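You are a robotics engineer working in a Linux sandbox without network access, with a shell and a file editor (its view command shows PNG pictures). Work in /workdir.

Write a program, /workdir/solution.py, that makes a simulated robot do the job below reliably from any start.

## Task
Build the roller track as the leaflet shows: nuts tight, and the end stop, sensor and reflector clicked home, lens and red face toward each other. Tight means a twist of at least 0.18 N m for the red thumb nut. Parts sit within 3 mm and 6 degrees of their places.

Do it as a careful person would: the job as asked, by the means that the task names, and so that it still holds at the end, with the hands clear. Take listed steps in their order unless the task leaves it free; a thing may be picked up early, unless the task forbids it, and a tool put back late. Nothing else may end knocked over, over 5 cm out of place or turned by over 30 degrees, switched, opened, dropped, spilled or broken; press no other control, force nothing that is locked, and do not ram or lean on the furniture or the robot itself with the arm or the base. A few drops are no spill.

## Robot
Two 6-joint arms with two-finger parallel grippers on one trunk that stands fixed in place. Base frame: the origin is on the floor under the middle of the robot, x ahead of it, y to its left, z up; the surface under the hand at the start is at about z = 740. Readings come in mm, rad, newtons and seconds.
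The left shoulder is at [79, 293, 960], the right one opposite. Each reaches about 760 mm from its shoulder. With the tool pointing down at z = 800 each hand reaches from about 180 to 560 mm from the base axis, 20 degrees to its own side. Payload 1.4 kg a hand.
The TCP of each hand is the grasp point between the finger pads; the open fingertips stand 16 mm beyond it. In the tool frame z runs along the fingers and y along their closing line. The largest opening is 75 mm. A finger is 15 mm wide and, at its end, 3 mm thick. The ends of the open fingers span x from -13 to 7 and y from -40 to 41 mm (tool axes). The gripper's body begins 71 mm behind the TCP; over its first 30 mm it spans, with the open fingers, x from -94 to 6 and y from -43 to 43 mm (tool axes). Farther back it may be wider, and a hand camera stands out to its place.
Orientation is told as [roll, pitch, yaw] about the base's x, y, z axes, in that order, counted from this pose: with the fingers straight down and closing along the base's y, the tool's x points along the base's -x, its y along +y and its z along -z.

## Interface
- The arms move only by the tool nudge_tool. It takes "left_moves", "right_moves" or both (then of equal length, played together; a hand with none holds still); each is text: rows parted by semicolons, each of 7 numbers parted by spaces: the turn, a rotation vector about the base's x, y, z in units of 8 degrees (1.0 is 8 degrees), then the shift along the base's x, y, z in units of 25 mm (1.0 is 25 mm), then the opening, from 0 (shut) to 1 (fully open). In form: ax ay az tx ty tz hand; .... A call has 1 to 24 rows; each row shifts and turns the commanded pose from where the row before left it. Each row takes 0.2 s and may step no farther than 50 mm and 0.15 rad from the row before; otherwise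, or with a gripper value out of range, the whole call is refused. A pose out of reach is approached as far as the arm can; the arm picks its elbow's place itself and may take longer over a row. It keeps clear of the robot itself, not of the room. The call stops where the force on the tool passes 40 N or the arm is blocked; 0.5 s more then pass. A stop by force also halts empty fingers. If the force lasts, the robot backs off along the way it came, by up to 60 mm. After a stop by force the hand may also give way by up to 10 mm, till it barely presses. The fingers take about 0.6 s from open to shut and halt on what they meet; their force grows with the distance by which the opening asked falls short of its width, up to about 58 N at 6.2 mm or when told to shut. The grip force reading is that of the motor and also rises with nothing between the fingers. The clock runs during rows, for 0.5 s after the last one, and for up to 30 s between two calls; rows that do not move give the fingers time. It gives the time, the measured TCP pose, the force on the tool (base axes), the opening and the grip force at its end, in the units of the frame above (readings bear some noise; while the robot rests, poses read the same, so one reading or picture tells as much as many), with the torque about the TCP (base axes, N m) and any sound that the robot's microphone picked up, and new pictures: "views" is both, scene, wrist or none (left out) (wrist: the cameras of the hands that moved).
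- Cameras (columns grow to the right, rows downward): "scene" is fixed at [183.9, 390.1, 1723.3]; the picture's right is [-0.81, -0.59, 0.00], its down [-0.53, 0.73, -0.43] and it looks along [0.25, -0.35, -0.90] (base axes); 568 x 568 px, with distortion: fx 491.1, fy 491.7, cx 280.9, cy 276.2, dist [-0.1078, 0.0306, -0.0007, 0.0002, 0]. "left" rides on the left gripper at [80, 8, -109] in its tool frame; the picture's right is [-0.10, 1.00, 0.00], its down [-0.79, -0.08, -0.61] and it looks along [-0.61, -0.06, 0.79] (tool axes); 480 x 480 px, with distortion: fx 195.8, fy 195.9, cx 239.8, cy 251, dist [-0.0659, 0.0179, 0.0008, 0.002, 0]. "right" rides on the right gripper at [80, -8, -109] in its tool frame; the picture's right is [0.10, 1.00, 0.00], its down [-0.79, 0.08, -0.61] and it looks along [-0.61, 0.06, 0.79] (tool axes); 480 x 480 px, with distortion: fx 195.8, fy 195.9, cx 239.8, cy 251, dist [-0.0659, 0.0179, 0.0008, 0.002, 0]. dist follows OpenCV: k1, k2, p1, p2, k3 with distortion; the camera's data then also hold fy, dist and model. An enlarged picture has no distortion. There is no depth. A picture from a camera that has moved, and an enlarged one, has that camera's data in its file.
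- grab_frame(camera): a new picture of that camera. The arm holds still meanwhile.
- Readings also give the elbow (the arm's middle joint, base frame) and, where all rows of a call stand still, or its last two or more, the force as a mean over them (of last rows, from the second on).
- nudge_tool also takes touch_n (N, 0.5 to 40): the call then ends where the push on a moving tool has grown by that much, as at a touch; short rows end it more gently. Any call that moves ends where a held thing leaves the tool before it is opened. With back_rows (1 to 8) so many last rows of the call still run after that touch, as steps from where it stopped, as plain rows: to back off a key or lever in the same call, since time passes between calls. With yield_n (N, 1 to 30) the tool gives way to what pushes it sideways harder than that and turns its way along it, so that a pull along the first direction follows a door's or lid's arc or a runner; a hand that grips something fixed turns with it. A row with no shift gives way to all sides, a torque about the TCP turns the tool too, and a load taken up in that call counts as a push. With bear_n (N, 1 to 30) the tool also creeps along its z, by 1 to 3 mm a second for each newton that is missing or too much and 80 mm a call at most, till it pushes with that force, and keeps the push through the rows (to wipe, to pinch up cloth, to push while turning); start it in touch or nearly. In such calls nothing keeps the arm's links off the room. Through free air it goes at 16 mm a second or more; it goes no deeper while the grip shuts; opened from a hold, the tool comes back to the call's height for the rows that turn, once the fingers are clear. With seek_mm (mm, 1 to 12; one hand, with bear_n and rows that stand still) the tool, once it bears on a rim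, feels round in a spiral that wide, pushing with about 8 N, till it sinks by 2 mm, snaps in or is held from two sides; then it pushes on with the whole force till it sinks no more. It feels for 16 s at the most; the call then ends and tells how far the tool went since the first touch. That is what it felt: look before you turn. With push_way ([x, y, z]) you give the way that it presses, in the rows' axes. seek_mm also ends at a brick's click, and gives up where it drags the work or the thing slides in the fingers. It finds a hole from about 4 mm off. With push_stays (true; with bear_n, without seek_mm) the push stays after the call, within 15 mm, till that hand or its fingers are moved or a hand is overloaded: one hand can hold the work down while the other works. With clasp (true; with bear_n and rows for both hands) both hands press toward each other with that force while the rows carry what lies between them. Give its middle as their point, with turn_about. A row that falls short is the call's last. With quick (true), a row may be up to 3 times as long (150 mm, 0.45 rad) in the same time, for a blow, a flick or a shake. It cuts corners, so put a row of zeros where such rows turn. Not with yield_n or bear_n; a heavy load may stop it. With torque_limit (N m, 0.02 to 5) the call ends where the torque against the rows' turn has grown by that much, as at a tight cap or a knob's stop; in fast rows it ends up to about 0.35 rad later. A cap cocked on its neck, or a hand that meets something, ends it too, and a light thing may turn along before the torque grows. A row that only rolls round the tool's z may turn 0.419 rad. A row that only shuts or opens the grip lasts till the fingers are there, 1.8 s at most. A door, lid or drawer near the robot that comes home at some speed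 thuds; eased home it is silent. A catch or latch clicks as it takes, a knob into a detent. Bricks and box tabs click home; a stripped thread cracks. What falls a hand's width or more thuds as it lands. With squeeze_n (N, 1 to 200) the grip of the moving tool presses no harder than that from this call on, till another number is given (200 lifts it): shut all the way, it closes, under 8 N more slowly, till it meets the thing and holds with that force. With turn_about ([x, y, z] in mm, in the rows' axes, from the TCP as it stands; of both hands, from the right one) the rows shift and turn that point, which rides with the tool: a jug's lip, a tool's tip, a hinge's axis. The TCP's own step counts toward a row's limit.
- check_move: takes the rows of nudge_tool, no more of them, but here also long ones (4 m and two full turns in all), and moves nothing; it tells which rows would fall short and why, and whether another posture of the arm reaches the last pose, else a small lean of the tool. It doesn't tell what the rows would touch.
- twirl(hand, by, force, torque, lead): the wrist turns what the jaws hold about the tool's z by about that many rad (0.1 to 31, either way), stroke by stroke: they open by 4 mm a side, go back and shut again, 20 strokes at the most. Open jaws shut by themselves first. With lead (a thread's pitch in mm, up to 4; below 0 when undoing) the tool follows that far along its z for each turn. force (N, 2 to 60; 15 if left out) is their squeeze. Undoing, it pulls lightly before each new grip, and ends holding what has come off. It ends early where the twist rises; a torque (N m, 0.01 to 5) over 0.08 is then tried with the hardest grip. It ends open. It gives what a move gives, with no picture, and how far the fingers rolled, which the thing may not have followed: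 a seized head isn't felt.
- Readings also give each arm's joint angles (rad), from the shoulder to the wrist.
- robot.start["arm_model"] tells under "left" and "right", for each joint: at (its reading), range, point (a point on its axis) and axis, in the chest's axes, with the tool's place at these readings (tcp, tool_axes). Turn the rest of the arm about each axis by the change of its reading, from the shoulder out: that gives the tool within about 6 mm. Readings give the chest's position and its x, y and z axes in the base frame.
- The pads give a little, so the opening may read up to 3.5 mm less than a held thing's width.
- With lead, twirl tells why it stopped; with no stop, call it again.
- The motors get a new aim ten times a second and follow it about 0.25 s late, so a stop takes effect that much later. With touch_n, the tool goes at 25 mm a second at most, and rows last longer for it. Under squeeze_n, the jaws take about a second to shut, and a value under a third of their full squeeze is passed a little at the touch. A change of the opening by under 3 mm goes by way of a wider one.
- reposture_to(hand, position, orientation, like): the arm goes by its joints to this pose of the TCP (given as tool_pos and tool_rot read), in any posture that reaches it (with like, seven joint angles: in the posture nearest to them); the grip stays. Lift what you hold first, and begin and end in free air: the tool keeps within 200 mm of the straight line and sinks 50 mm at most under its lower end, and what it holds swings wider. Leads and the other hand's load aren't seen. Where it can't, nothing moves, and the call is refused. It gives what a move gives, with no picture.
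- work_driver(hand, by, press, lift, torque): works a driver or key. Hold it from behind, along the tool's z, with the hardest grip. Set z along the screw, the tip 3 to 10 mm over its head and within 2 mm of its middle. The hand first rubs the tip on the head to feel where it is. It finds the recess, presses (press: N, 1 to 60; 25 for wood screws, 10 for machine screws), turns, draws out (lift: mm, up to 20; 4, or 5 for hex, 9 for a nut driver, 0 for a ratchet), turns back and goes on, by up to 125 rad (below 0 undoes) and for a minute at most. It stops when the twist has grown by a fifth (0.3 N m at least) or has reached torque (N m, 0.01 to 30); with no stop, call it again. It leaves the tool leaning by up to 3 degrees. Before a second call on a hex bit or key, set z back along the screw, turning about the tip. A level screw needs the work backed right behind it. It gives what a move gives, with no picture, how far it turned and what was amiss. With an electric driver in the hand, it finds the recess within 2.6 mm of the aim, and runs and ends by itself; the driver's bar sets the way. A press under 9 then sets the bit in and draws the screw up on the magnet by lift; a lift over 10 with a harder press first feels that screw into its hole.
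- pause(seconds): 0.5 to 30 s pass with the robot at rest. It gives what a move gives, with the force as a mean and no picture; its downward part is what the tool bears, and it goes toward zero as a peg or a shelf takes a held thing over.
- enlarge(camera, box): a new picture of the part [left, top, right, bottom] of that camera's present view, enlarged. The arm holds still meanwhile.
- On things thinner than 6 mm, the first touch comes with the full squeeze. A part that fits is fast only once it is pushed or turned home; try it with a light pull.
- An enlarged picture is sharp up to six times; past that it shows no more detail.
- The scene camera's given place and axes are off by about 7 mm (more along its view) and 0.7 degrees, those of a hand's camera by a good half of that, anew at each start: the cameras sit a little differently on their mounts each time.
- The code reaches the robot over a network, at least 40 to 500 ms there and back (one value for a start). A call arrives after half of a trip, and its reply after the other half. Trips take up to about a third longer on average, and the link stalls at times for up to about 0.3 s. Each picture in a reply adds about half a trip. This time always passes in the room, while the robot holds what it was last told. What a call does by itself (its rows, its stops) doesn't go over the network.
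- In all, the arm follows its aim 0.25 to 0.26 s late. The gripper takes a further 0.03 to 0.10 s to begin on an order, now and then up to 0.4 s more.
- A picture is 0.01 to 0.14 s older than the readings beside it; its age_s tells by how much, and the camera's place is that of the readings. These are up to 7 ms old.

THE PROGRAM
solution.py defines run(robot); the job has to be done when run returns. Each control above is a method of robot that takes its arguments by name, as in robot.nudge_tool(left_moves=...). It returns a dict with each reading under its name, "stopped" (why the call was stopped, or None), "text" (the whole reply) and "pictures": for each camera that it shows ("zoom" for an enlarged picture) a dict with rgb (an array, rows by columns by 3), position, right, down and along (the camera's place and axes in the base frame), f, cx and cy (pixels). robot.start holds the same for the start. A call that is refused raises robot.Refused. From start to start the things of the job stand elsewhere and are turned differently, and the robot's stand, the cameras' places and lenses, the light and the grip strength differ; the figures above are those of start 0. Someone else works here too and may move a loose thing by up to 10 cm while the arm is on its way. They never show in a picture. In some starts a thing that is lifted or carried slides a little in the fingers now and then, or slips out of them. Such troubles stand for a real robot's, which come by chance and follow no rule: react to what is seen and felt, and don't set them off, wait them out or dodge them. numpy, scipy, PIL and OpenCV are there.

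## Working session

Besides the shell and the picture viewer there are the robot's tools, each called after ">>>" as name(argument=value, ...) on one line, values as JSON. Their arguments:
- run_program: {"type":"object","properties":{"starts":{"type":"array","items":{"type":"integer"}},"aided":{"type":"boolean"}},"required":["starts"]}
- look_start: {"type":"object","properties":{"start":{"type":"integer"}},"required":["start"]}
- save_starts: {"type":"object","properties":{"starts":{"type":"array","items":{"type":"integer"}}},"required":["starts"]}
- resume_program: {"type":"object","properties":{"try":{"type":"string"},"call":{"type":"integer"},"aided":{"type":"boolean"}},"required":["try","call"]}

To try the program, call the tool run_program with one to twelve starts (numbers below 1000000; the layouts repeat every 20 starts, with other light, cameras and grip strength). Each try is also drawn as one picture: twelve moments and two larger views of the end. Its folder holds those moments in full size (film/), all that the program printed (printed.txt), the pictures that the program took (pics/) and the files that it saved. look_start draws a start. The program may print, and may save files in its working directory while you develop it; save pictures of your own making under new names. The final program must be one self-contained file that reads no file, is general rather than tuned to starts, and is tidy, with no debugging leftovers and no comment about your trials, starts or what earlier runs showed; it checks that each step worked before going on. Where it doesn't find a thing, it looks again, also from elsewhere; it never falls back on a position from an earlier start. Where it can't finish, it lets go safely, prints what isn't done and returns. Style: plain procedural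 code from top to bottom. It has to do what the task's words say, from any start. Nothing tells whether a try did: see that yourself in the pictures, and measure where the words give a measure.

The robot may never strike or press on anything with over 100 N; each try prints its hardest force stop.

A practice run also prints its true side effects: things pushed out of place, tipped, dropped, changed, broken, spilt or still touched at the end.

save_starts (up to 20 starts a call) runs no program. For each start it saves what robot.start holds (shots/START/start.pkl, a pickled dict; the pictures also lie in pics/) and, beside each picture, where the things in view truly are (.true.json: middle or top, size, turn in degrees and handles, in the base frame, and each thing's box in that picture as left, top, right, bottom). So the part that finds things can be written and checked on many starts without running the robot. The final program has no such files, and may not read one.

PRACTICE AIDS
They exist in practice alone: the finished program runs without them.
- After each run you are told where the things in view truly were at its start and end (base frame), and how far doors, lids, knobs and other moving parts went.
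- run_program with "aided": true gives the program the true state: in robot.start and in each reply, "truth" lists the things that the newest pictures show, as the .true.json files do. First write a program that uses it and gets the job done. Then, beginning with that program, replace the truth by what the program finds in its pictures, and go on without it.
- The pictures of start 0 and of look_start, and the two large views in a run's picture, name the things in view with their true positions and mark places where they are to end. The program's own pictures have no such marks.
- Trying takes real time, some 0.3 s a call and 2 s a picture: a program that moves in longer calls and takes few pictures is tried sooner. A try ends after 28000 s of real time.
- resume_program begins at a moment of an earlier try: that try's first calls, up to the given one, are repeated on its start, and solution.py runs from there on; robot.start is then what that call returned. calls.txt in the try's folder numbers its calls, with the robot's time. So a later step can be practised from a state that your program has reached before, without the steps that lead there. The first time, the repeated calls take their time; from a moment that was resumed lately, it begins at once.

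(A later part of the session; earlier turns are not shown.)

```bash
cd /workdir && cat src/h_plan.py src/i_handle.py
```

```text
# ---------------------------------------------------------------- planning grips and places

def clearance(model, points):
    """About the least distance from the points to a model; below zero inside it."""
    least = 1e3
    for solid in model['solids']:
        near = points[((points - solid['centre']) ** 2).sum(1) < (solid['reach'] + 45) ** 2]
        if len(near) and 'planes' in solid:
            least = min(least, (near @ solid['planes'][:, :3].T + solid['planes'][:, 3]).max(1).min())
        elif len(near):
            along = (near - solid['centre']) @ solid['axis']
            out = np.linalg.norm(near - solid['centre'] - along[:, None] * solid['axis'], axis=1)
            least = min(least, np.maximum(np.abs(along) - solid['half'], out - solid['radius']).min())
    return least


def room(model, T, but=()):
    """How near a model at the pose T comes to each thing round it."""
    points, gaps = apply(T, model['points'][::4]), {}
    for name in things():
        if name not in but:
            pose, shape = where(name), frames[name]['model']
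            theirs = apply(pose, shape['points'][::4])
            if np.all(theirs.min(0) < points.max(0) + 45) and np.all(theirs.max(0) > points.min(0) - 45):
                gaps[name] = min(clearance(shape, apply(inverse(pose), points)), clearance(model, apply(inverse(T), theirs)))
    return gaps


def hand_room(T, opening, but, lift=90):
    """How near the hand comes to each thing on its way down to the tool pose T."""
    model = gripper_model(opening)
    gaps = {'table': apply(T, model['points'])[:, 2].min() - where('table')[2, 3]}
    for height in np.arange(0, lift + 1, 30):
        for name, distance in room(model, out_of(T, height), but).items():
            gaps[name] = min(distance, gaps.get(name, 1e3))
    return gaps


def make_grip(point, turn, pitch, back, width, final=False, cost=0.0, spare=6):
    """A way to hold a thing at a point of it, which lies by back beyond the TCP."""
    pose = shift(*point) @ rot_z(turn) @ rot_y(-pitch) @ TOOL_DOWN @ shift(0, 0, -back)
    return {'taken': pose, 'held': pose, 'pitch': pitch, 'width': width, 'opening': width + 2 * spare,
            'loose': width + 2 * spare, 'final': final, 'cost': cost + (pitch / 50) ** 2}


def bar_grips(height, back, offset):
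    """Across a rail or strip; the final ones leave a hole in sight of the hand's camera."""
    grips = [make_grip((-offset * way, 0, height), 90 - 90 * way, pitch, back, 16, True) for way in (1, -1) for pitch in range(0, 41, 10)]
    return grips + [make_grip((x, 0, height), turn, pitch, back, 16, cost=0.5 + abs(x) / 40)
                    for x in (0, 30, -30, 60, -60) for turn in (0, 180) for pitch in (0, 15, 30, 40, 50)]


def rail_grips():
    """Rails that are too far to take across are fetched by a tooth, with the fingers in its notches."""
    return bar_grips(22, 6, 30) + [make_grip((x, 0, 32), turn, pitch, 13, 25.8, cost=1 + abs(x) / 40, spare=1.3)
                                   for x in NOTCHES[1:] - 16 for turn in (90, -90) for pitch in (*range(0, 61, 5), 63, 66)]


def strip_grips():
    """A strip that is just too far is taken with the hand leaning a little; it turns flat to the pads."""
    grips = bar_grips(8, 12, 48)
    bases = [grip for grip in grips if grip['final'] and grip['pitch'] <= 20]
    bases += [make_grip((x, 0, 8), turn, pitch, 12, 16, cost=2) for x in (0, 90, -90) for turn in (0, 180) for pitch in (0, 15)]
    for grip, lean in product(bases, (-13, -7, 7, 13)):
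        held = shift(0, 0, abs(lean) / 9) @ grip['held']
        grips.append({**grip, 'held': held, 'taken': shift(0, 0, 8) @ rot_x(lean) @ shift(0, 0, -8) @ held, 'opening': 25,
                      'cost': grip['cost'] + abs(lean) / 4})
    return grips


def nut_grips():
    return [make_grip((0, 0, 9.5), turn, pitch, 11, 25.4, pitch <= 30) for turn in range(0, 360, 15) for pitch in (0, 15, 30, 40, 47, 52)]


def roller_grips():
    """A roller is round, so the hand may lean aside by more when it sets it down than when it takes it."""
    grips = [make_grip((0, 0, 0), turn, pitch, 7, 18, True, spare=3.5) for turn in (0, 180) for pitch in (0, 10, 20, 30)]
    return [{**grip, 'taken': rot_x(before) @ grip['held'], 'held': rot_x(after) @ grip['held'], 'loose': 22.5,
             'cost': grip['cost'] + (before / 25) ** 2 + (after / 30) ** 2}
            for grip in grips for before in (0, 15, -15) for after in range(-30, 31, 10)]


def post_grips(point, widths, skews=(0,)):
    """Round the head of a standing thing, whose widths across the ways of closing are given; it turns flat to the pads."""
    grips = [make_grip(point, turn, pitch, 6, width, pitch <= 30, spare=7) for turn, width in widths.items()
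             for pitch in (0, 10, 20, 30, 45, 55, 65, 72)]
    return [{**grip, 'taken': rot_z(skew) @ grip['held'], 'opening': grip['opening'] + abs(skew) / 4, 'cost': grip['cost'] + abs(skew) / 10}
            for grip in grips for skew in skews]


GRIPS = {'rail': rail_grips(), 'strip': strip_grips(), 'nut': nut_grips(), 'steel': roller_grips(), 'orange': roller_grips(),
         'sensor': post_grips((0, 0, 66), {0: 20, 180: 20, 90: 22.8, -90: 22.8}, (0, 15, -15, 30, -30)),
         'reflector': post_grips((0.5, 0, 68), {0: 22.8, 180: 22.8, 90: 10.7, -90: 10.7}),
         'stop': post_grips((0, 0, 48), {0: 8, 180: 8})}


def hold_costs(hand, poses, grips, how, lift=25):
    """For each pose of a thing and each grip, how awkward it is to have the thing 'taken' or 'held' there and above."""
    tools = np.array(poses)[:, None] @ np.array([grip[how] for grip in grips])
    return np.maximum(strain(hand, tools), strain(hand, shift(0, 0, lift) @ tools)) + [grip['cost'] / 2 for grip in grips]


def holdable(name, pose, grip, how):
    return min(hand_room(pose @ grip[how], grip['opening' if how == 'taken' else 'loose'], [name]).values()) > 0.5


def holds(name, poses, grips, how, lift, most):
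    """Ways to hold a thing at any of these poses, as (cost, hand, grip): the best first, and at most so many of a pitch."""
    options = []
    for hand in HANDS:
        costs = hold_costs(hand, poses, grips, how, lift)
        options += [(costs[:, k].min(), hand, grip, poses[costs[:, k].argmin()]) for k, grip in enumerate(grips)]
    found = []
    for cost, hand, grip, pose in sorted(options, key=lambda option: option[0]):
        alike = sum(option[1] == hand and option[2]['pitch'] == grip['pitch'] for option in found)
        if cost < np.inf and alike < most and holdable(name, pose, grip, how):
            found.append((cost, hand, grip))
    return found


def final_grips(name):
    return [grip for grip in GRIPS[kind_of(name)] if grip['final']]


def direct_plan(name, endings, pose, limit=np.inf):
    """The hand and grip that take a thing from this pose straight to one of the endings, or None."""
    firsts = np.array([hold_costs(hand, [pose], [grip], 'taken')[0, 0] for _, hand, grip in endings])
    for k in np.argsort(firsts + [2 * ending[0] for ending in endings]):
        if firsts[k] < limit and holdable(name, pose, endings[k][2], 'taken'):
            return endings[k][1:]
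    return None


def on_the_table(model, pose, margin=20):
    points = apply(inverse(where('table')) @ pose, model['points'][::4]) * (1, 1, 0) - (0, 0, 15)
    planes = frames['table']['model']['solids'][0]['planes']
    return (points @ planes[:, :3].T + planes[:, 3])[:, np.abs(planes[:, 2]) < 0.5].max() < -margin


def spots(name):
    """Poses in which a thing might be set down."""
    level, turns = where('table')[2, 3], range(0, 360, 15)
    level += 9 * (kind_of(name) in ROLLERS)
    poses = [shift(x, y, level) @ rot_z(turn) for x in range(310, 620, 20) for y in range(-560, 561, 20) for turn in turns]
    if kind_of(name) == 'rail':
        poses += [where('plate') @ shift(-5, y, PLATE_TOP) @ rot_z(turn) for y in (0, 15, -15) for turn in (0, 180)]
    strips = [thing for thing in session['fitted'] if kind_of(thing) == 'strip']
    if kind_of(name) == 'nut' and len(strips) == 2:
        poses += [where(strip) @ shift(x, 0, STRIP_HEIGHT) @ rot_z(turn) for strip in strips for x in range(-80, 81, 20) for turn in turns]
    return np.array(poses)


def free_spot(name, pose, keep_out):
    """Whether a thing can lie at this pose, well clear of others and of the spaces keep_out."""
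    model = frames[name]['model']
    if any(clearance(space, apply(pose, model['points'][::4])) < 30 for space in keep_out):
        return False
    if pose[2, 3] > where('table')[2, 3] + 10:
        return min(room(model, shift(0, 0, 20) @ pose, [name]).values(), default=1e3) > 12
    return on_the_table(model, pose) and min(room(model, pose, [name]).values(), default=1e3) > 22


def best_spot(name, beginnings, endings, keep_out=()):
    """The hand, grip and spot to set a thing down with one of the beginnings, so that one of the endings can take it up."""
    poses, firsts, seconds = spots(name), [], []
    for options, costs, how in ((beginnings, firsts, 'held'), (endings, seconds, 'taken')):
        costs += [cost + hold_costs(hand, poses, [grip], how)[:, 0] for cost, hand, grip in options]
    firsts, seconds = np.array(firsts), np.array(seconds)
    totals = firsts.min(0) + seconds.min(0) + np.linalg.norm(poses[:, :3, 3] - where(name)[:3, 3], axis=1) / 400
    tested = {}
    for k in np.argsort(totals)[:np.isfinite(totals).sum()]:
        key = (*poses[k, :3, 3], round(yaw_of(poses[k])) % 180 if kind_of(name) in ('rail', 'strip') else 0)
        if key not in tested:
            tested[key] = free_spot(name, poses[k], keep_out)
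        _, hand, grip = beginnings[firsts[:, k].argmin()]
        if tested[key] and holdable(name, poses[k], grip, 'held') and holdable(name, poses[k], endings[seconds[:, k].argmin()][2], 'taken'):
            return hand, grip, poses[k]
    return None


def lookouts(hand, tool, bodies, targets):
    """Poses of the other hand from which its camera sees the targets across the view of this hand's camera, the best first."""
    poses = np.array([tool_pose(targets.mean(0) - distance * (rot_z(heading) @ rot_y(dip))[:3, 0], heading, 90 - dip, roll)
                      for heading in range(0, 360, 15) for dip in (22, 28, 34, 42, 50, 62) for distance in (280, 330, 380, 440)
                      for roll in (0, 45, -45)])
    eyes, poses, scores = poses[:, :3, 3], poses @ rot_y(12) @ shift(-80, 0, 109), 0    # the targets show above the fingertips
    usable = (poses[:, 2, 3] > TABLE + TRAVEL_HEIGHT + 18) & (eyes[:, 0] > 200) & (strain(other(hand), poses) < 1.5)
    eyes, poses = eyes[usable], poses[usable]
    for target in targets:
        shown = [cast_rays(unit(eyes - point), [(model, shift(*-point) @ T) for model, T in bodies])[3] < 0
                 for point in target + np.array([(0, 0, -8), (0, 0, -4), (15, 0, 0), (-15, 0, 0), (0, 15, 0), (0, -15, 0)])]
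        across = np.linalg.norm(np.cross(unit(eyes - target), unit(apply(tool, (80, 0, -109)) - target)), axis=1)
        scores = scores + np.sqrt(np.mean(shown, axis=0) * 300 / np.linalg.norm(eyes - target, axis=1)) * across / len(targets)
    return poses[np.argsort(0.08 * strain(other(hand), poses) - scores)]


def swept(name, goal, margin=0):
    """A model, in the base frame, of the space that a thing passes through as it slides to the pose goal."""
    model, points = new_model(), frames[name]['model']['points']
    model['points'] = np.vstack([apply(T, points) for T in (where(name), goal)])
    outline = model['points'][ConvexHull(model['points'][:, :2]).vertices, :2]
    outline += margin * unit(outline - outline.mean(0))
    add_hull(model, [(x, y, TABLE + z) for x, y in outline for z in (-20, 100)], GREY)
    return model


def movable(names):
    return all(name in LOOSE and name not in session['fitted'] for name in names)


def hindering(tool, name):
    """What shut fingertips at a thing would meet besides it."""
    return [thing for thing, distance in hand_room(tool, 0, [name], 30).items() if distance < (0.5 if thing == 'table' else 4)]


def drag_plans(name):
    """Ways to draw a far thing nearer with shut fingertips, the best first, as (hand, tool pose, way).

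    A strip is hooked from behind.  A nut is pressed on its top, and so is a rail, which has to go aslant lest it tips."""
    pose, plans = where(name), []
    for hand in HANDS:
        inward = toward_shoulder(hand, pose)
        across = pose[:3, 1] * np.sign(pose[:3, 1] @ inward)
        if kind_of(name) == 'strip':
            ways, back, tip = [across], across, 6 * UP - 13 * across
        elif kind_of(name) == 'rail':
            ways, back, tip = [unit(across + 1.7 * sign * pose[:3, 0]) for sign in (1, -1)], inward, (RAIL_HEIGHT + 2) * UP - 4 * across + 12 * pose[:3, 0]
        else:
            ways, back, tip = [rot_z(turn)[:3, :3] @ inward for turn in range(-45, 46, 15)], inward, (NUT_HEIGHT + 2) * UP - 3 * inward
        for roll in both(90):
            tools = [tool_pose(pose[:3, 3] + tip, np.degrees(np.arctan2(-back[1], -back[0])), pitch, roll) @ shift(0, 0, -16)
                     for pitch in range(8, 72, 3)]
            costs = strain(hand, np.array(tools)) + (np.arange(8, 72, 3) / 50) ** 2
            usable = [k for k in np.nonzero(costs < np.inf)[0][:7] if movable(hindering(tools[k], name))]
            for k in {*usable[:1], *sorted(usable, key=lambda k: costs[k])[:1]}:
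                plans += [(costs[k] - 2 * way @ inward, hand, tools[k], way) for way in ways]
    return [plan[1:] for plan in sorted(plans, key=lambda plan: plan[0])]


# ---------------------------------------------------------------- taking up and setting down

WEIGHTS = {'rail': 1.6, 'steel': 2.0, 'orange': 0.5, 'strip': 0.6, 'nut': 0.1, 'sensor': 0.2, 'reflector': 0.2, 'stop': 0.3}


def look(hand, *names):
    """Measures things with a hand's camera.  Tells whether the last one is as expected (None if out of sight)."""
    view = snap(hand)
    return [measure(view, name) for name in names][-1]


def landmarks():
    return ['plate'] + [name for name in session['fitted'] if kind_of(name) in ('rail', 'strip')]


def face_forward(hand, name):
    """Finds which way the sensor's lens or the reflector's red face looks, as far as that shows from here."""
    view, turns = zoom(hand, name), np.arange(0, 360, 30)
    if not view:
        return
    start, parent, scores = frames[name]['pose'], frames[name]['parent'], []
    for turn in turns:
        put(name, parent, start @ rot_z(turn), (2, 2, 1, 0.01, 0.01, 0.15))
        fit = try_fit(view, name)
        scores.append(likeness(view, frames[name]['model'], fit['pose'], YELLOW if name == 'sensor' else RED) + 0.2 * fit['share'])
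    best = turns[np.argmax(scores)]
    note('facing', name, best, np.array(scores))
    if max(scores) > 0.12 + np.max(scores, where=np.cos(np.radians(turns - best)) < 0.1, initial=0.5):
        session['faced'].add(name)
    put(name, parent, start @ rot_z(best * (name in session['faced'])), (2, 2, 1, 0.01, 0.01, 0.15))
    measure(view, name)
    if abs(yaw_of(inverse(start) @ frames[name]['pose'])) > 12:
        raise Trouble(f'the {name} faces another way')


def facing_unknown(name):
    return name in ('sensor', 'reflector') and name not in session['faced']


def find_again(hand, name):
    """Looks for a thing that is not where it was: from here, from higher up, then over the whole table."""
    last = where(name)
    session['faced'].discard(name)
    views = [snap(hand)]
    follow({hand: line(hand, where(hand), raised(hand, where(hand), 70))})
    views.append(snap(hand))
    if not (find(name, views, last) or find(name, survey([hand])) or find(name, survey())):
        raise Trouble(f'the {name} is lost')


def check_place(hand, name):
    """Makes sure that a thing, or at least the stand that it is in, is where it was."""
    stand, view = frames[name]['parent'], snap(hand)
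    stands = stand != 'table' and measure(view, stand)
    if not measure(view, name, slacks=() if stands else (4, 10)) and not stands:
        find_again(hand, name if stand == 'table' else stand)
        raise Trouble(f'the {name} had moved')


def fingertips(T):
    return apply(T, [(x, 0, 16) for x in (-5.3, 5.7)])


def carry(hand, name):
    """From now on the hand holds this thing, or none."""
    arms[hand].update(holds=name, weight=WEIGHTS[kind_of(name)] if name else 0.0, loaded=True)


def take_up(hand, name, grip):
    """Takes a thing up and measures how it sits in the fingers."""
    def goal(height):
        return out_of(where(name) @ grip['taken'], height)

    over = apply(where(name), frames[name]['model']['points'])[:, 2].max() + 5 - fingertips(goal(0))[:, 2].min()
    leeway = (grip['opening'] - grip['width']) / 2
    note('take', hand, name, {k: v for k, v in grip.items() if k not in ('taken', 'held')}, where(name)[:3, 3], strain(hand, goal(0)))
    travel(hand, raised(hand, goal(over), 35), grip['opening'])
    check_place(hand, name)
    if facing_unknown(name):
        face_forward(hand, name)
    slide(hand, goal(over))
    check_place(hand, name)
    if facing_unknown(name) and grip['final']:
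        face_forward(hand, name)
        if facing_unknown(name):
            raise Trouble(f'the {name} cannot be made out')
    settle(hand, goal(over), [(0, 0, 12)], max(0.9, leeway / 3))
    slide(hand, goal(0), 8)
    settle(hand, goal(0), [(0, 0, 12)], 1.5, upright=1, tries=3)
    note('miss', name, gap(inverse(goal(0)) @ where(hand), np.eye(4)))
    set_fingers({hand: 0}, squeeze_n=200)
    note('width', name, arms[hand]['width'])
    if not -5 < arms[hand]['width'] - grip['width'] < 4:
        set_fingers({hand: grip['opening']})
        slide(hand, raised(hand, goal(over), 20))
        if not look(hand, name):
            find_again(hand, name)
        raise Trouble(f'the fingers missed the {name}')
    in_stand = frames[name]['parent'] != 'table'
    tie(name, hand)
    frames[name]['pose'] = inverse(grip['held']) @ grip['taken'] @ frames[name]['pose']
    confine(name, inverse(grip['held']), (1, 0, 1, 0, 1, 0))
    doubt(name, (0.4, 0.3, 0.4, 0.012, 0.015, 0.008))
    carry(hand, name)
    arms[hand]['grip'] = grip
    if in_stand:
        slide(hand, shift(0, 0, 14) @ where(hand), 5)
    slide(hand, raised(hand, where(hand), 25), 8)
    look_at_held(hand)


def has_slipped_out(hand):
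    return arms[hand]['width'] < arms[hand]['grip']['width'] - 5


def look_at_held(hand, *others):
    """Measures other things and then the held thing, which may have slid."""
    name, view = arms[hand]['holds'], snap(hand)
    if has_slipped_out(hand):
        raise Trouble(f'the {name} has slipped out')
    for thing in others:
        measure(view, thing)
    doubt(name, 0.15 * SLIDING)
    measure(view, name, slacks=() if kind_of(name) == 'steel' else (4, 10))    # reflections would mislead a wide search
    note('held', name, relative(name, hand))


def post_lookout(hand, pose, points):
    """Brings the other hand to where it can watch points of the held thing as that comes to this pose."""
    lookout, tool, model = other(hand), tool_for(hand, pose), frames[arms[hand]['holds']]['model']
    taken = np.vstack([skeleton(hand, joints_for(hand, T)) for T in (tool, where(hand), raised(hand, tool, 60))]
                      + [apply(pose, model['points'][::40])])
    for goal in lookouts(hand, tool, arm_bodies(hand, joints_for(hand, tool)) + [(model, shift(0, 0, 4) @ pose)], apply(pose, points)):
        way = np.linspace(true_joints(lookout), joints_for(lookout, goal), 5)[1:]
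        if min(distance_matrix(skeleton(lookout, q), taken).min() for q in way) > 145:
            note('lookout', lookout, goal[:3, 3], apply(goal, (80, 0, -109)) - apply(pose, points).mean(0))
            follow({lookout: route(lookout, goal)})
            look(lookout, *landmarks())
            return


def look_across(hand, name):
    """Measures a thing on the plate, enlarged, with the other hand's camera."""
    view = zoom(other(hand), name)
    return view and [measure(view, thing) for thing in landmarks() + [name]][-1]


def inspect(hand):
    """Measures the held thing against the plate with both hands' cameras."""
    look_at_held(hand, *landmarks())
    look_across(hand, arms[hand]['holds'])


def tool_for(hand, pose, height=0):
    """The tool's pose that has the held thing so high over this pose."""
    return shift(0, 0, height) @ pose @ inverse(relative(arms[hand]['holds'], hand))


def let_go(hand, parent):
    name = arms[hand]['holds']
    carry(hand, None)
    relax([hand])
    tie(name, parent)
    set_fingers({hand: arms[hand]['grip']['loose']})
    doubt(name, (1, 1, 1, 0.01, 0.01, 0.01))
    clear = out_of(where(hand), 20)
    follow({hand: line(hand, where(hand), clear) + line(hand, clear, raised(hand, clear, 25))}, 10)


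def set_down(hand, pose):
    name = arms[hand]['holds']
    note('park', name, pose[:3, 3], yaw_of(pose))
    on_plate = pose[2, 3] > where('table')[2, 3] + 10
    place = inverse(where('plate')) @ pose
    travel(hand, raised(hand, tool_for(hand, pose), 30))
    look_at_held(hand, *landmarks())
    if on_plate:
        line_up(hand, place, [(0, 0, 0)], 5, 1.8)
        pose = where('plate') @ place
    else:
        slide(hand, tool_for(hand, pose, 5))
    slide(hand, tool_for(hand, pose), 4, force=-2 * UP)
    note('landed', name, gap(where(name), pose))
    let_go(hand, 'table')
    lay(name, inverse(where('table')) @ pose)
    if not look(hand, name):
        find_again(hand, name)


def misses(name, place, points):
    """How far points of a thing are from where they belong, in the plate's axes."""
    return apply(relative(name, 'plate'), points) - apply(place, points)


def line_up(hand, place, points, height, tolerance):
    """Holds the thing so high over its place on the plate that the points are over theirs."""
    name = arms[hand]['holds']
    for _ in range(4):
        goal = tool_for(hand, where('plate') @ place, height)
        if np.linalg.norm(gap(goal, where(hand))[:3]) > 6:
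            slide(hand, goal)
        settle(hand, goal, apply(relative(name, hand), points), tolerance, tries=3)
        inspect(hand)
        miss = misses(name, place, points) - height * UP
        note('line', name, height, miss)
        if np.linalg.norm(miss * (1, 1, 0.3), axis=1).max() < 1.3 * tolerance:
            return


def drag(hand, name, tool, way, length):
    """Draws a thing a stroke nearer, with the shut fingertips behind it or on top of it."""
    touch = inverse(where(name)) @ tool
    note('drag', hand, name, where(name)[:3, 3], way, length, np.degrees(np.arccos(-tool[2, 2])), strain(hand, tool))

    def goal(height):
        return shift(0, 0, height) @ where(name) @ touch

    travel(hand, raised(hand, goal(0), 45), 0)
    check_place(hand, name)
    slide(hand, goal(14))
    check_place(hand, name)
    settle(hand, goal(14), [(0, 0, 16)], 1.8)
    force = -UP * {'strip': 0.5 + 2 * (tool[2, 2] > -0.75), 'nut': 2.5, 'rail': 5}[kind_of(name)]
    slide(hand, goal(0), 5, force)
    note('touch', name, gap(where(hand), goal(0)), arms[hand]['force'])
    slide(hand, shift(*length * way) @ goal(0), 7, force - 0.4 * force[2] * way)
    moved = (where(hand) - goal(0))[:3, 3] @ way
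    relax([hand])
    slide(hand, raised(hand, where(hand), 40))
    lay(name, shift(*moved * way) @ frames[name]['pose'])
    doubt(name, (5, 5, 0, 0, 0, 0.05))
    if not look(hand, name):
        find_again(hand, name)
    note('dragged', name, moved, where(name)[:3, 3], yaw_of(where(name)))
```

```bash
cd /workdir && cat src/j_bring.py src/k_steps.py src/z_dev.py dev/build.py dev/s4.py
```

```text
# ---------------------------------------------------------------- bringing things within reach

STUDS = [(x, y) for x in both(STUD_X) for y in (STUD_Y, -STUD_Y)]
STUD_REACH, PLATE_FARTHEST = 510.0, 445.0
EASY = 1.6


def reach_of(hand, point):
    return np.hypot(point[0] - 60, point[1] - 300 * SIDE[hand])


def reach_to(point):
    return min(reach_of(hand, point) for hand in HANDS)


def any_final_grip(name):
    return [(0, hand, grip) for hand in HANDS for grip in final_grips(name)]


def in_the_way(name, goal):
    """The things that a thing would meet on its way over the table to the pose goal."""
    before = room(frames[name]['model'], where(name), [name])
    return [thing for thing, distance in room(swept(name, goal), np.eye(4), [name]).items()
            if distance < min(14, before.get(thing, 1e3) - 1)]


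def draw_nearer(name, endings, keep_out):
    """One step toward drawing a far thing in: a stroke, or clearing its way.  Tells whether there was any."""
    @lru_cache
    def far_enough(*way):
        return next((k for k in (20, 40, 60) if direct_plan(name, endings, shift(*(k - 8) * np.array(way)) @ where(name), EASY)), 80)

    for clearing, (hand, tool, way) in product((False, True), drag_plans(name)):
        enough = far_enough(*way)
        for length in range(enough, 19, -20):
            obstacles = in_the_way(name, shift(*length * way) @ where(name))
            obstacles += [thing for k in (0, length / 2, length + 5) for thing in hindering(shift(*k * way) @ tool, name)]
            if not obstacles and (clearing or length >= min(enough, 40)):
                drag(hand, name, tool, way, length)
                return True
            if clearing and movable(obstacles):
                move_on(obstacles[0], any_final_grip(obstacles[0]), [swept(name, shift(*200 * way) @ where(name)), *keep_out])
                return True
    return False


def move_on(name, endings, keep_out=()):
    """Brings a thing a step nearer to where one of the endings can take it up, and out of the spaces keep_out."""
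    beginnings = holds(name, [where(name)], GRIPS[kind_of(name)], 'taken', 20, 2)
    far = not beginnings or (beginnings[0][0] > EASY + 0.5 and kind_of(name) != 'rail')
    if far and kind_of(name) in ('strip', 'nut', 'rail') and len(keep_out) < 3 and draw_nearer(name, endings, keep_out):
        return
    plan = beginnings and (best_spot(name, beginnings, endings, keep_out) or best_spot(name, beginnings, any_final_grip(name), keep_out))
    if plan:
        hand, grip, spot = plan
        take_up(hand, name, grip)
        set_down(hand, spot)
        return
    near = {thing: distance for thing, distance in room(frames[name]['model'], where(name), [name]).items() if movable([thing])}
    if not near or len(keep_out) > 2 or min(near.values()) > 45:
        raise Trouble(f'there is no way to fetch the {name}')
    neighbour = min(near, key=near.get)
    move_on(neighbour, any_final_grip(neighbour), [swept(name, where(name), 30), *keep_out])


def fetch(name, places, lift):
    """Takes a thing up so that it can go to one of its places on the plate; returns the hand."""
    for hand in HANDS:
        if arms[hand]['holds'] == name:
            return hand
    for _ in range(12):
        endings = holds(name, [where('plate') @ place for place in places], final_grips(name), 'held', lift, 30)
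        if not endings:
            raise Trouble(f'the place of the {name} is out of reach')
        plan = direct_plan(name, endings, where(name), EASY)
        if not plan and kind_of(name) == 'strip' and draw_nearer(name, endings, ()):
            continue
        plan = plan or direct_plan(name, endings, where(name))
        if plan:
            take_up(plan[0], name, plan[1])
            return plan[0]
        move_on(name, endings)
    raise Trouble(f'the {name} does not come within reach')


def plate_goal():
    """The first place on the plate's way toward the robot where the hands reach all of it."""
    for pull in range(0, 260, 5):
        goal = shift(-pull, 0, 0) @ where('plate')
        if goal[0, 3] < PLATE_FARTHEST and max(reach_to(apply(goal, (*stud, 0))) for stud in STUDS) < STUD_REACH:
            break
    return goal


def stud_grip(hand, poses):
    """The tool's pose in the plate's frame that best holds a near stud with the plate at these poses."""
    options = [make_grip((-SIDE[hand] * STUD_X, -STUD_Y, 48), 90, pitch, 6, 6) for pitch in range(0, 50, 5)]
    return options[np.minimum(hold_costs(hand, poses, options, 'taken'), 9).sum(0).argmin()]['taken']


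def draw_plate(goal):
    """Draws the plate over the table by its two near studs."""
    start = where('plate')
    way = unit((goal - start)[:3, 3] * (1, 1, 0))
    grips = {hand: stud_grip(hand, [start]) for hand in HANDS}
    for height in (70, 35, 0):
        follow({hand: route(hand, shift(0, 0, height) @ where('plate') @ grips[hand]) for hand in HANDS}, 36 if height > 50 else 12, 26)
        if not all([look(hand, 'plate') for hand in HANDS]):
            find_again('right', 'plate')
            raise Trouble('the plate had moved')
    set_fingers({hand: 0 for hand in HANDS}, squeeze_n=200)
    forces = {hand: 8.0 for hand in HANDS}
    for _ in range(12):
        now = where('plate')
        left = gap(goal, now) * (1, 1, 0, 0, 0, 1)
        note('plate', left, forces)
        if left[:3] @ way < 8:
            break
        aim = nudged(now, left * min(1, 40 / np.linalg.norm(left[:2])))
        held = {hand: relative(hand, 'plate') for hand in HANDS}
        goals = {hand: aim @ stud_grip(hand, [now, aim, shift(*70 * way) @ aim]) for hand in HANDS}
        follow({hand: line(hand, where(hand), goals[hand]) for hand in HANDS}, 6,
               pushes={hand: push_for(hand, forces[hand] * way) for hand in HANDS})
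        forces = {hand: np.clip(forces[hand] + 0.12 * (goals[hand] - where(hand))[:3, 3] @ way, 3, 22) for hand in HANDS}
        moved = np.mean([apply(where(hand), (0, 0, 6)) - apply(now @ held[hand], (0, 0, 6)) for hand in HANDS], axis=0)
        lay('plate', shift(*moved[:2]) @ frames['plate']['pose'])
        for hand in HANDS:
            look(hand, 'plate')
    relax(HANDS)
    set_fingers({hand: 26 for hand in HANDS})
    relax(HANDS)
    follow({hand: line(hand, where(hand), raised(hand, where(hand), 70)) for hand in HANDS}, 12)
    lay('plate', frames['plate']['pose'])
    doubt('plate', (0, 0, 0.4, 0, 0.004, 0))
    for hand in HANDS:
        look(hand, 'plate')


def bring_plate():
    goal = plate_goal()
    for _ in range(12):
        obstacles = [name for name in in_the_way('plate', goal) if name in LOOSE]
        if not obstacles:
            break
        move_on(obstacles[0], any_final_grip(obstacles[0]), [swept('plate', goal)])
    if np.linalg.norm(gap(goal, where('plate'))[:2]) > 12:
        draw_plate(goal)
    if np.linalg.norm(gap(plate_goal(), where('plate'))[:2]) > 15:
        raise Trouble('the plate is still too far away')


# ---------------------------------------------------------------- the leaflet's steps

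HOLES, PINS, FOOT = [(x, 0, 0) for x in both(STUD_X)], [(x, 0, 0) for x in both(STUD_Y)], [(0, 0, 0)]
RAIL_TOP = PLATE_TOP + RAIL_HEIGHT
STRIP_TOP = RAIL_TOP + STRIP_HEIGHT
POST_DEPTH = SOCKET_TOP - PLATE_TOP

# For each kind: the points of it that have to meet their places, the height at which they go in, and how well to aim.
ENTRIES = {'rail': (HOLES, STUD_TOP - PLATE_TOP, 1.2), 'strip': (HOLES, STUD_TOP - RAIL_TOP, 1.2),
           'steel': (PINS, 15.5, 1.3), 'orange': (PINS, 15.5, 1.3), 'nut': (FOOT, STUD_TOP - STRIP_TOP, 1.0),
           'stop': ([(x, 0, 0) for x in both(25)], POST_DEPTH, 1.0), 'sensor': (FOOT, POST_DEPTH, 1.0), 'reflector': (FOOT, POST_DEPTH, 1.0)}

NUT_GRIP = make_grip((0, 0, 9.5), 0, 15, 10, 25.4)['held']
NUT_SQUEEZE, NUT_OPENING = 52, 42
FREE_RUN, LONGEST_RUN = 5.3 * 360, 10 * 360
TIGHT = 0.36    # N m as read: the asked twist and the most that the joints' friction adds


def height_of(name, place):
    """How high the highest of a thing's meeting points is above its place."""
    return misses(name, place, ENTRIES[kind_of(name)][0])[:, 2].max()


def rub(hand, tool, radius):
    """Rubs the held thing lightly on a rim, in a spiral round the tool pose, so that it sinks in where it fits."""
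    spiral = [rot_z(180 * r)[:3, 0] * r for r in np.arange(1, radius, 1 / 6)]
    follow({hand: [joints_for(hand, shift(*step) @ tool) for step in spiral]}, 2.5, pushes={hand: np.zeros(6)})


def enter(hand, place):
    """Lowers the held thing until it has gone into its place."""
    name = arms[hand]['holds']
    points, entry, tolerance = ENTRIES[kind_of(name)]
    for _ in range(4):
        line_up(hand, place, points, entry + 4, tolerance)
        for radius in (0, 4, 6):
            if radius:
                rub(hand, tool_for(hand, where('plate') @ place, entry - 4), radius)
                note('rubbed', name, misses(name, place, points), radius)
            slide(hand, tool_for(hand, where('plate') @ place, entry - 6), 3, force=-2 * UP)
            inspect(hand)
            note('pressed', name, misses(name, place, points), radius)
            if height_of(name, place) < entry - 3.5:
                break
        if height_of(name, place) < entry - 3.5 and np.abs(misses(name, place, points)[:, :2]).max() < 4:
            return
        slide(hand, shift(0, 0, entry + 6 - misses(name, place, points)[:, 2].min()) @ where(hand), 6)
    raise Trouble(f'the {name} does not go in')


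def push_home(hand, place):
    """Lowers the held thing step by step; where it catches, it is rubbed loose rather than forced."""
    name, caught = arms[hand]['holds'], 0
    while caught < 5:
        before = height_of(name, place)
        slide(hand, tool_for(hand, where('plate') @ place, max(0, before - 15)), 5, force=-(3 + caught) * UP)
        inspect(hand)
        height = height_of(name, place)
        note('home', name, caught, misses(name, place, ENTRIES[kind_of(name)][0]))
        if height < 3 + caught:
            return
        if height > before - 5:
            caught += 1
            rub(hand, tool_for(hand, where('plate') @ place, height - 4), 3 + caught)
    raise Trouble(f'the {name} does not go home')


def click_home(hand, place):
    name = arms[hand]['holds']
    for force in (6, 10, 15, 20, 26):
        slide(hand, tool_for(hand, where('plate') @ place), 4, force=-force * UP, point=where(name)[:3, 3])
        inspect(hand)
        note('home', name, force, misses(name, place, ENTRIES[kind_of(name)][0]), arms[hand]['force'], session['clicked'])
        if session['clicked']:
            return
    raise Trouble(f'the {name} does not click')


def turning_range(hand, name):
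    """The longest run of headings, clockwise, through which a hand can turn a nut."""
    inward = toward_shoulder(hand, where(name))
    headings = np.degrees(np.arctan2(-inward[1], -inward[0])) + np.arange(125, -126, -2.5)
    easy = strain(hand, shift(*where(name)[:3, 3]) @ np.array([rot_z(heading) for heading in headings]) @ NUT_GRIP) < 2.9
    runs = np.split(headings, np.nonzero(np.diff(easy))[0] + 1)[int(not easy[0])::2]
    return max(runs, key=len, default=headings[:0])


def tighten(name, place):
    """Turns a nut down stroke by stroke until the twist stays high; the grip slips before the thread could strip."""
    def seat(heading):
        return shift(*(where('plate') @ place)[:3, 3] + max(0, height_of(name, place)) * UP) @ rot_z(heading) @ NUT_GRIP

    def turn(start, end, pushes=None):
        headings = np.linspace(start, end, int(abs(end - start) / 8) + 2)[1:]
        follow({hand: [joints_for(hand, seat(heading)) for heading in headings]}, pushes=pushes, rate=0.36)

    hand = max(HANDS, key=lambda hand: (len(turning_range(hand, name)), -reach_of(hand, where(name)[:3, 3])))
    headings = turning_range(hand, name)
    if len(headings) < 20:
        raise Trouble(f'the {name} is out of reach')
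    first, last, firm = headings[0], headings[-1], 0
    note('tighten', name, hand, first, last)
    travel(hand, raised(hand, seat(first), 22), NUT_OPENING)
    while firm < 2:
        doubt(name, (0, 0, 0.5, 0, 0, 0))
        if look(hand, *landmarks(), name) is False or session['turned'][name] > LONGEST_RUN:
            raise Trouble(f'the {name} does not run down the stud')
        if np.linalg.norm(gap(seat(first), where(hand))[:3]) > 8:
            slide(hand, seat(first), 8)
        settle(hand, seat(first), [(0, 0, 10)], 2.2, upright=1, tries=2)
        set_fingers({hand: 0}, squeeze_n=NUT_SQUEEZE)
        if abs(arms[hand]['width'] - 24.5) > 2.5:
            raise Trouble(f'the fingers missed the {name}')
        heading = first
        while heading > last + 5 and firm < 2 and np.linalg.norm(gap(seat(heading), where(hand))[:2]) < 5:
            step = min(heading - last, 12 if firm else max(28, FREE_RUN - session['turned'][name]))
            turn(heading, heading - step, {hand: push_for(hand, -UP * (session['turned'][name] < 360))})
            heading -= step
            session['turned'][name] += step
            firm = firm + 1 if arms[hand]['twist'] > TIGHT else 0
            note('turned', name, session['turned'][name], arms[hand]['twist'], height_of(name, place), arms[hand]['width'], gap(where(hand), seat(heading)))
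        if firm:
            relax([hand])
        set_fingers({hand: NUT_OPENING})
        if firm < 2:
            turn(heading, first)
    slide(hand, raised(hand, where(hand), 40), 10)
    doubt(name, (0, 0, 1, 0, 0, 0))
    look(hand, *landmarks(), name)
    note('TIGHT', name, misses(name, place, FOOT))
    if height_of(name, place) > 2.5:
        raise Trouble(f'the {name} sticks before it is down')


def confirm(hand, name, place):
    """Looks with both hands, if need be from higher up, whether a thing has stayed in its place."""
    for height in (0, 30):
        if height:
            slide(hand, raised(hand, where(hand), height))
        put(name, 'plate', place, (1, 1.5, 0.7, 0.005, 0.005, 0.005))
        seen = look_across(hand, name) or look(hand, *landmarks(), name)
        note('FITTED', name, seen, misses(name, place, ENTRIES[kind_of(name)][0]))
        if seen and np.abs(misses(name, place, ENTRIES[kind_of(name)][0])).max() < 3.5:
            return
    if seen is False:
        find_again(hand, name)
    if seen is not None:
        raise Trouble(f'the {name} has not stayed in its place')


def fit_part(name, places):
    """Fetches a part and fits it in one of its places, which are all as good as each other; returns that place."""
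    kind = kind_of(name)
    points, entry, _ = ENTRIES[kind]
    hand = fetch(name, places, entry + 10)
    place = min(places, key=lambda place: strain(hand, tool_for(hand, where('plate') @ place)))
    travel(hand, raised(hand, tool_for(hand, where('plate') @ place, entry), 22))
    doubt('plate', (0.2, 0.2, 0, 0, 0, 0.001))
    look_at_held(hand, *landmarks())
    post_lookout(hand, shift(0, 0, entry) @ where('plate') @ place, points)
    checkpoint(name + ' held')
    session['clicked'] = False
    enter(hand, place)
    if kind != 'nut':
        (click_home if kind in ('stop', 'sensor', 'reflector') else push_home)(hand, place)
    let_go(hand, 'plate')
    confirm(hand, name, shift(0, 0, 6 * (kind == 'nut')) @ place)
    return place


def leaflet():
    """The parts in the leaflet's order: each one's kind and its places in the plate's frame."""
    def places(x, y, z, turns):
        return [shift(x, y, z) @ rot_z(turn) for turn in turns]

    steps = [('rail', places(0, y, PLATE_TOP, (0, 180))) for y in (STUD_Y, -STUD_Y)]
    steps += [('steel', places(NOTCHES[k], 0, 39.5, both(90))) for k in (5, 3, 2, 1, 0)]
    steps += [('orange', places(NOTCHES[k], 0, 39.5, both(90))) for k in (6, 4)]
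    steps += [('strip', places(0, y, RAIL_TOP, (0, 180))) for y in (STUD_Y, -STUD_Y)]
    steps += [('nut', places(x, y, STRIP_TOP, range(0, 360, 15))) for x, y in STUDS]
    return steps + [('stop', places(SLOT_X, 0, PLATE_TOP, both(90))), ('sensor', places(SOCKET_X, -SOCKET_Y, PLATE_TOP, [90])),
                    ('reflector', places(SOCKET_X, SOCKET_Y, PLATE_TOP, [-90]))]


def next_part(kind, place):
    """The part of a kind to take next: one that a hand holds, or else one that is near at hand and near its place."""
    def effort(name):
        point = where(name)[:3, 3]
        return -1 if frames[name]['parent'] in HANDS else reach_to(point) + 0.5 * np.linalg.norm(point - (where('plate') @ place)[:3, 3])

    return min((name for name in things(kind) if name not in session['fitted']), key=effort)


def recover():
    """Brings the hands into free air after a trouble, and finds what has slipped out of them."""
    for hand in HANDS:
        name = arms[hand]['holds']
        lost = name and has_slipped_out(hand)
        if where(hand)[2, 3] < TABLE + TRAVEL_HEIGHT:
            relax([hand])
            if not name and arms[hand]['opening'] < arms[hand]['width'] - 3:
                set_fingers({hand: arms[hand]['width'] + 12})
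            slide(hand, raised(hand, where(hand), 30), 8)
        if lost:
            carry(hand, None)
            lay(name, shift(*where(name)[:2, 3]) @ rot_z(yaw_of(where(name))))
            find_again(hand, name)
        elif name:
            doubt(name, 2 * SLIDING)


def persist(step, *arguments):
    """Does a step, and does it again after a trouble."""
    for attempt in range(7):
        try:
            if attempt:
                recover()
            return step(*arguments)
        except Trouble as trouble:
            note('TROUBLE', trouble)
            if attempt == 6:
                raise


def do_step(name, places):
    place = persist(fit_part, name, places)
    if kind_of(name) == 'nut':
        session['turned'][name] = 0
        checkpoint(name + ' on')
        persist(tighten, name, place)
    session['fitted'][name] = place
    put(name, 'plate', place, SEATED)
    checkpoint(name + ' fitted')


def clear_hands():
    """Sets down whatever the hands still hold, and takes them out of the way."""
    recover()
    for hand in HANDS:
        name = arms[hand]['holds']
        plan = name and best_spot(name, [(0, hand, arms[hand]['grip'])], any_final_grip(name))
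        if plan:
            set_down(hand, plan[2])
    for hand in HANDS:
        stand_aside(hand)


import pickle, time, traceback, os
np.set_printoptions(precision=2, suppress=True, linewidth=200)
DEV = {'calls': 0, 'log': [], 'time': 0, 'pics': 0, 'last': None, 'out': None, 'rec': [], 'moved': 0, 'fits': [], 'usual': set()}
def say(*a):
    line = f"{DEV['calls']:4d} {DEV['time']:6.1f} " + ' '.join(str(x) for x in a)
    if DEV['out']: DEV['out'].write(line + '\n'); DEV['out'].flush()
def dev_overlay(view, name, fit):
    if DEV['last'] is None or DEV['last'][0] is not view:
        dev_flush()
        DEV['last'] = [view, cv2.resize(view['rgb'].astype(np.uint8)[..., ::-1], (720, 720), interpolation=cv2.INTER_CUBIC), DEV['pics']]
        DEV['pics'] += 1
    im, k = DEV['last'][1], 720 / view['size'][0]
    if name in frames and frames[name]['model']:
        pts = edge_samples(view, frames[name]['model'], fit['pose'], surroundings(view, name), 6)[0]
        for x, y in np.round((project(view, apply(fit['pose'], pts)) + .5) * k - .5).astype(int):
            if 0 <= x < 720 and 0 <= y < 720: im[y:y + 2, x:x + 2] = (0, 255, 0) if fit['share'] >= 0.6 and fit['support'] >= 0.3 else (255, 0, 255)
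    return DEV['last'][2]
def dev_flush():
    if DEV['last'] is not None:
        os.makedirs('ov', exist_ok=True); cv2.imwrite(f"ov/{DEV['last'][2]:04d}.jpg", DEV['last'][1], [cv2.IMWRITE_JPEG_QUALITY, 85])
def note(kind, *a):
    if not DEV['out'] or kind == 'map': return
    if kind == 'fit':
        view, name, fit = a
        if 'fitted' in session:
            say('  fit', name, 'ov%d' % dev_overlay(view, name, fit), 'share %.2f sup %.2f n %d surprise %.1f slack %d' % (fit['share'], fit['support'], fit['count'], fit['surprise'], fit['slack']))
    elif kind == 'arrive':
        hand, before, goal, pushes = a; arm = arms[hand]
        DEV['log'].append((DEV['calls'], hand, before, goal, true_joints(hand), arm['aim'].copy(), arm['read'].copy(), arm['way'].copy(), bool(pushes)))
        say('  arrive', hand[0], 'push' if pushes else 'free', 'move', np.round(gap(forward(hand, goal), forward(hand, before))[:3]), 'off', gap(where(hand), forward(hand, goal))[:3], 'dq', np.round(1000 * (true_joints(hand) - goal)).astype(int), 'F', arm['force'])
    elif kind == 'held': say(kind, a[0], a[1][:3, 3], np.round(Rotation.from_matrix(a[1][:3, :3]).as_euler('xyz', degrees=True), 1))
    elif kind == 'candidate': say(kind, a[0], '%.2f' % a[1], a[2][:2, 3], np.array(a[3]))
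    else: say(kind, *[np.round(x, 2).tolist() if isinstance(x, np.ndarray) else x for x in a])
def checkpoint(label):
    if DEV['out']:
        say('CHECKPOINT', label, 'resume at', DEV['moved']); os.makedirs('ck', exist_ok=True)
        slim = {k: {**f, 'model': (f['model'] if k == 'table' else bool(f['model']))} for k, f in frames.items()}
        pickle.dump((slim, arms, {k: v for k, v in session.items() if k != 'robot'}, DEV['moved']), open(f"ck/{DEV['moved']}.pkl", 'wb'))
def dev_load(robot):
    import glob
    q = np.r_[read_joints(robot.start, 'left'), read_joints(robot.start, 'right')]
    def far(path):
        a = pickle.load(open(path, 'rb'))[1]
        return np.abs(np.r_[a['left']['read'], a['right']['read']] - q).max()
    path = min(sorted(glob.glob('/workdir/runs/*/ck/*.pkl'), reverse=True), key=lambda p: round(far(p), 5))
    f, a, s, calls = pickle.load(open(path, 'rb'))
    frames.clear(); frames.update({k: {**v, 'model': v['model'] if k == 'table' else MODELS[kind_of(k)] if v['model'] else None} for k, v in f.items()})
    arms.update(a); session.update({'turned': {}, 'lenses': {}, **s}); DEV['calls'] = DEV['moved'] = calls; DEV['path'] = path
    say('LOADED', path, far(path))
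class Counted:
    def __init__(s, robot): s.robot, s.start, s.Refused = robot, robot.start, robot.Refused
    def __getattr__(s, k):
        def f(**kw):
            if DEV['time'] > 2900: raise RuntimeError('TOO LONG')
            r = getattr(s.robot, k)(**kw); DEV['calls'] += 1; DEV['time'] = r.get('time_s', DEV['time'])
            if 'time_s' in r and 'left_tool_pos' in r: DEV['moved'] = DEV['calls']
            DEV['rec'].append((DEV['calls'], k, kw, {a: b for a, b in r.items() if a != 'pictures'}))
            extra = [l for l in r['text'].split('\n') if l.strip() and not l.startswith(('left_', 'right_', 'chest', 'time_s')) and 'joints allow a turn' not in l]
            if k not in ('grab_frame', 'enlarge') and (k != 'nudge_tool' or set(kw) - {'left_moves', 'right_moves', 'quick', 'squeeze_n'} or not set(extra) <= DEV['usual']):
                say('CALL', k, {a: b if 'moves' not in a else b.count(';') + 1 for a, b in kw.items()}, '->', r['stopped'], '|', ' / '.join(extra)[:600], [x for x in r if not x.startswith(('left_', 'right_', 'chest')) and 'joints allow' not in x and x not in ('time_s', 'text', 'stopped', 'pictures')])
            return r
        return f
_fit_model = fit_model
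def fit_model(view, model, guess, spread, others):
    fit = _fit_model(view, model, guess, spread, others)
    if DEV['out'] and DEV['calls'] > 21:
        key = lambda m: next((k for k, v in MODELS.items() if v is m), m)
        DEV['fits'].append((DEV['calls'], view['hand'], session['casts'][view['hand']], key(model), guess, spread.astype(np.float32), [(key(m), T.astype(np.float32)) for m, T in others], {k: v for k, v in fit.items() if k != 'information'}))
    return fit
def dev_run(robot, main, resume=None):
    DEV['out'] = open('log.txt', 'w'); t = time.time()
    robot = Counted(robot)
    try:
        if resume:
            dev_load(robot); session['robot'] = robot
        main(robot)
    except Exception:
        say(traceback.format_exc()); print(traceback.format_exc()[-150:])
    dev_flush(); pickle.dump(DEV['log'], open('arrive.pkl', 'wb')); pickle.dump(DEV['rec'], open('rec.pkl', 'wb')); pickle.dump(DEV['fits'], open('fits.pkl', 'wb')); print('real %.0f s' % (time.time() - t))
def build(skip=()):
    failed=[]
    for k,(kind, places) in enumerate(leaflet()):
        if kind in skip or any(np.allclose(p[:3,3],places[0][:3,3],atol=1) for p in session['fitted'].values()): continue
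        name=next_part(kind, places[0]); t=DEV['time']
        try:
            do_step(name, places); say('STEP', name, 'took %.0f' % (DEV['time']-t))
        except Trouble as e:
            say('GIVEUP', name, e); failed.append(name)
            if kind=='rail' or DEV['time']>2000 or len(failed)>1: break
            try: persist(clear_hands)
            except Trouble: break
            if kind=='strip': skip=skip+('nut',)
            if kind=='nut': skip=skip+('nut',)
    persist(clear_hands)
    say('END failed', failed); print('failed', failed, 'sim %.0f cpu %.0f' % (DEV['time'], time.process_time()))
def build(skip=()):
    failed=[]
    for k,(kind, places) in enumerate(leaflet()):
        if kind in skip or any(np.allclose(p[:3,3],places[0][:3,3],atol=1) for p in session['fitted'].values()): continue
        name=next_part(kind, places[0]); t=DEV['time']
        try:
            do_step(name, places); say('STEP', name, 'took %.0f' % (DEV['time']-t))
        except Trouble as e:
            say('GIVEUP', name, e); failed.append(name)
            if kind=='rail' or DEV['time']>2000 or len(failed)>1: break
            try: persist(clear_hands)
            except Trouble: break
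            if kind=='strip': skip=skip+('nut',)
            if kind=='nut': skip=skip+('nut',)
    persist(clear_hands)
    say('END failed', failed); print('failed', failed, 'sim %.0f cpu %.0f' % (DEV['time'], time.process_time()))
def main(robot):
    begin(robot); find_everything()
    checkpoint('surveyed')
    persist(bring_plate)
    checkpoint('plate')
    build()
def run(robot): dev_run(robot, main)
```

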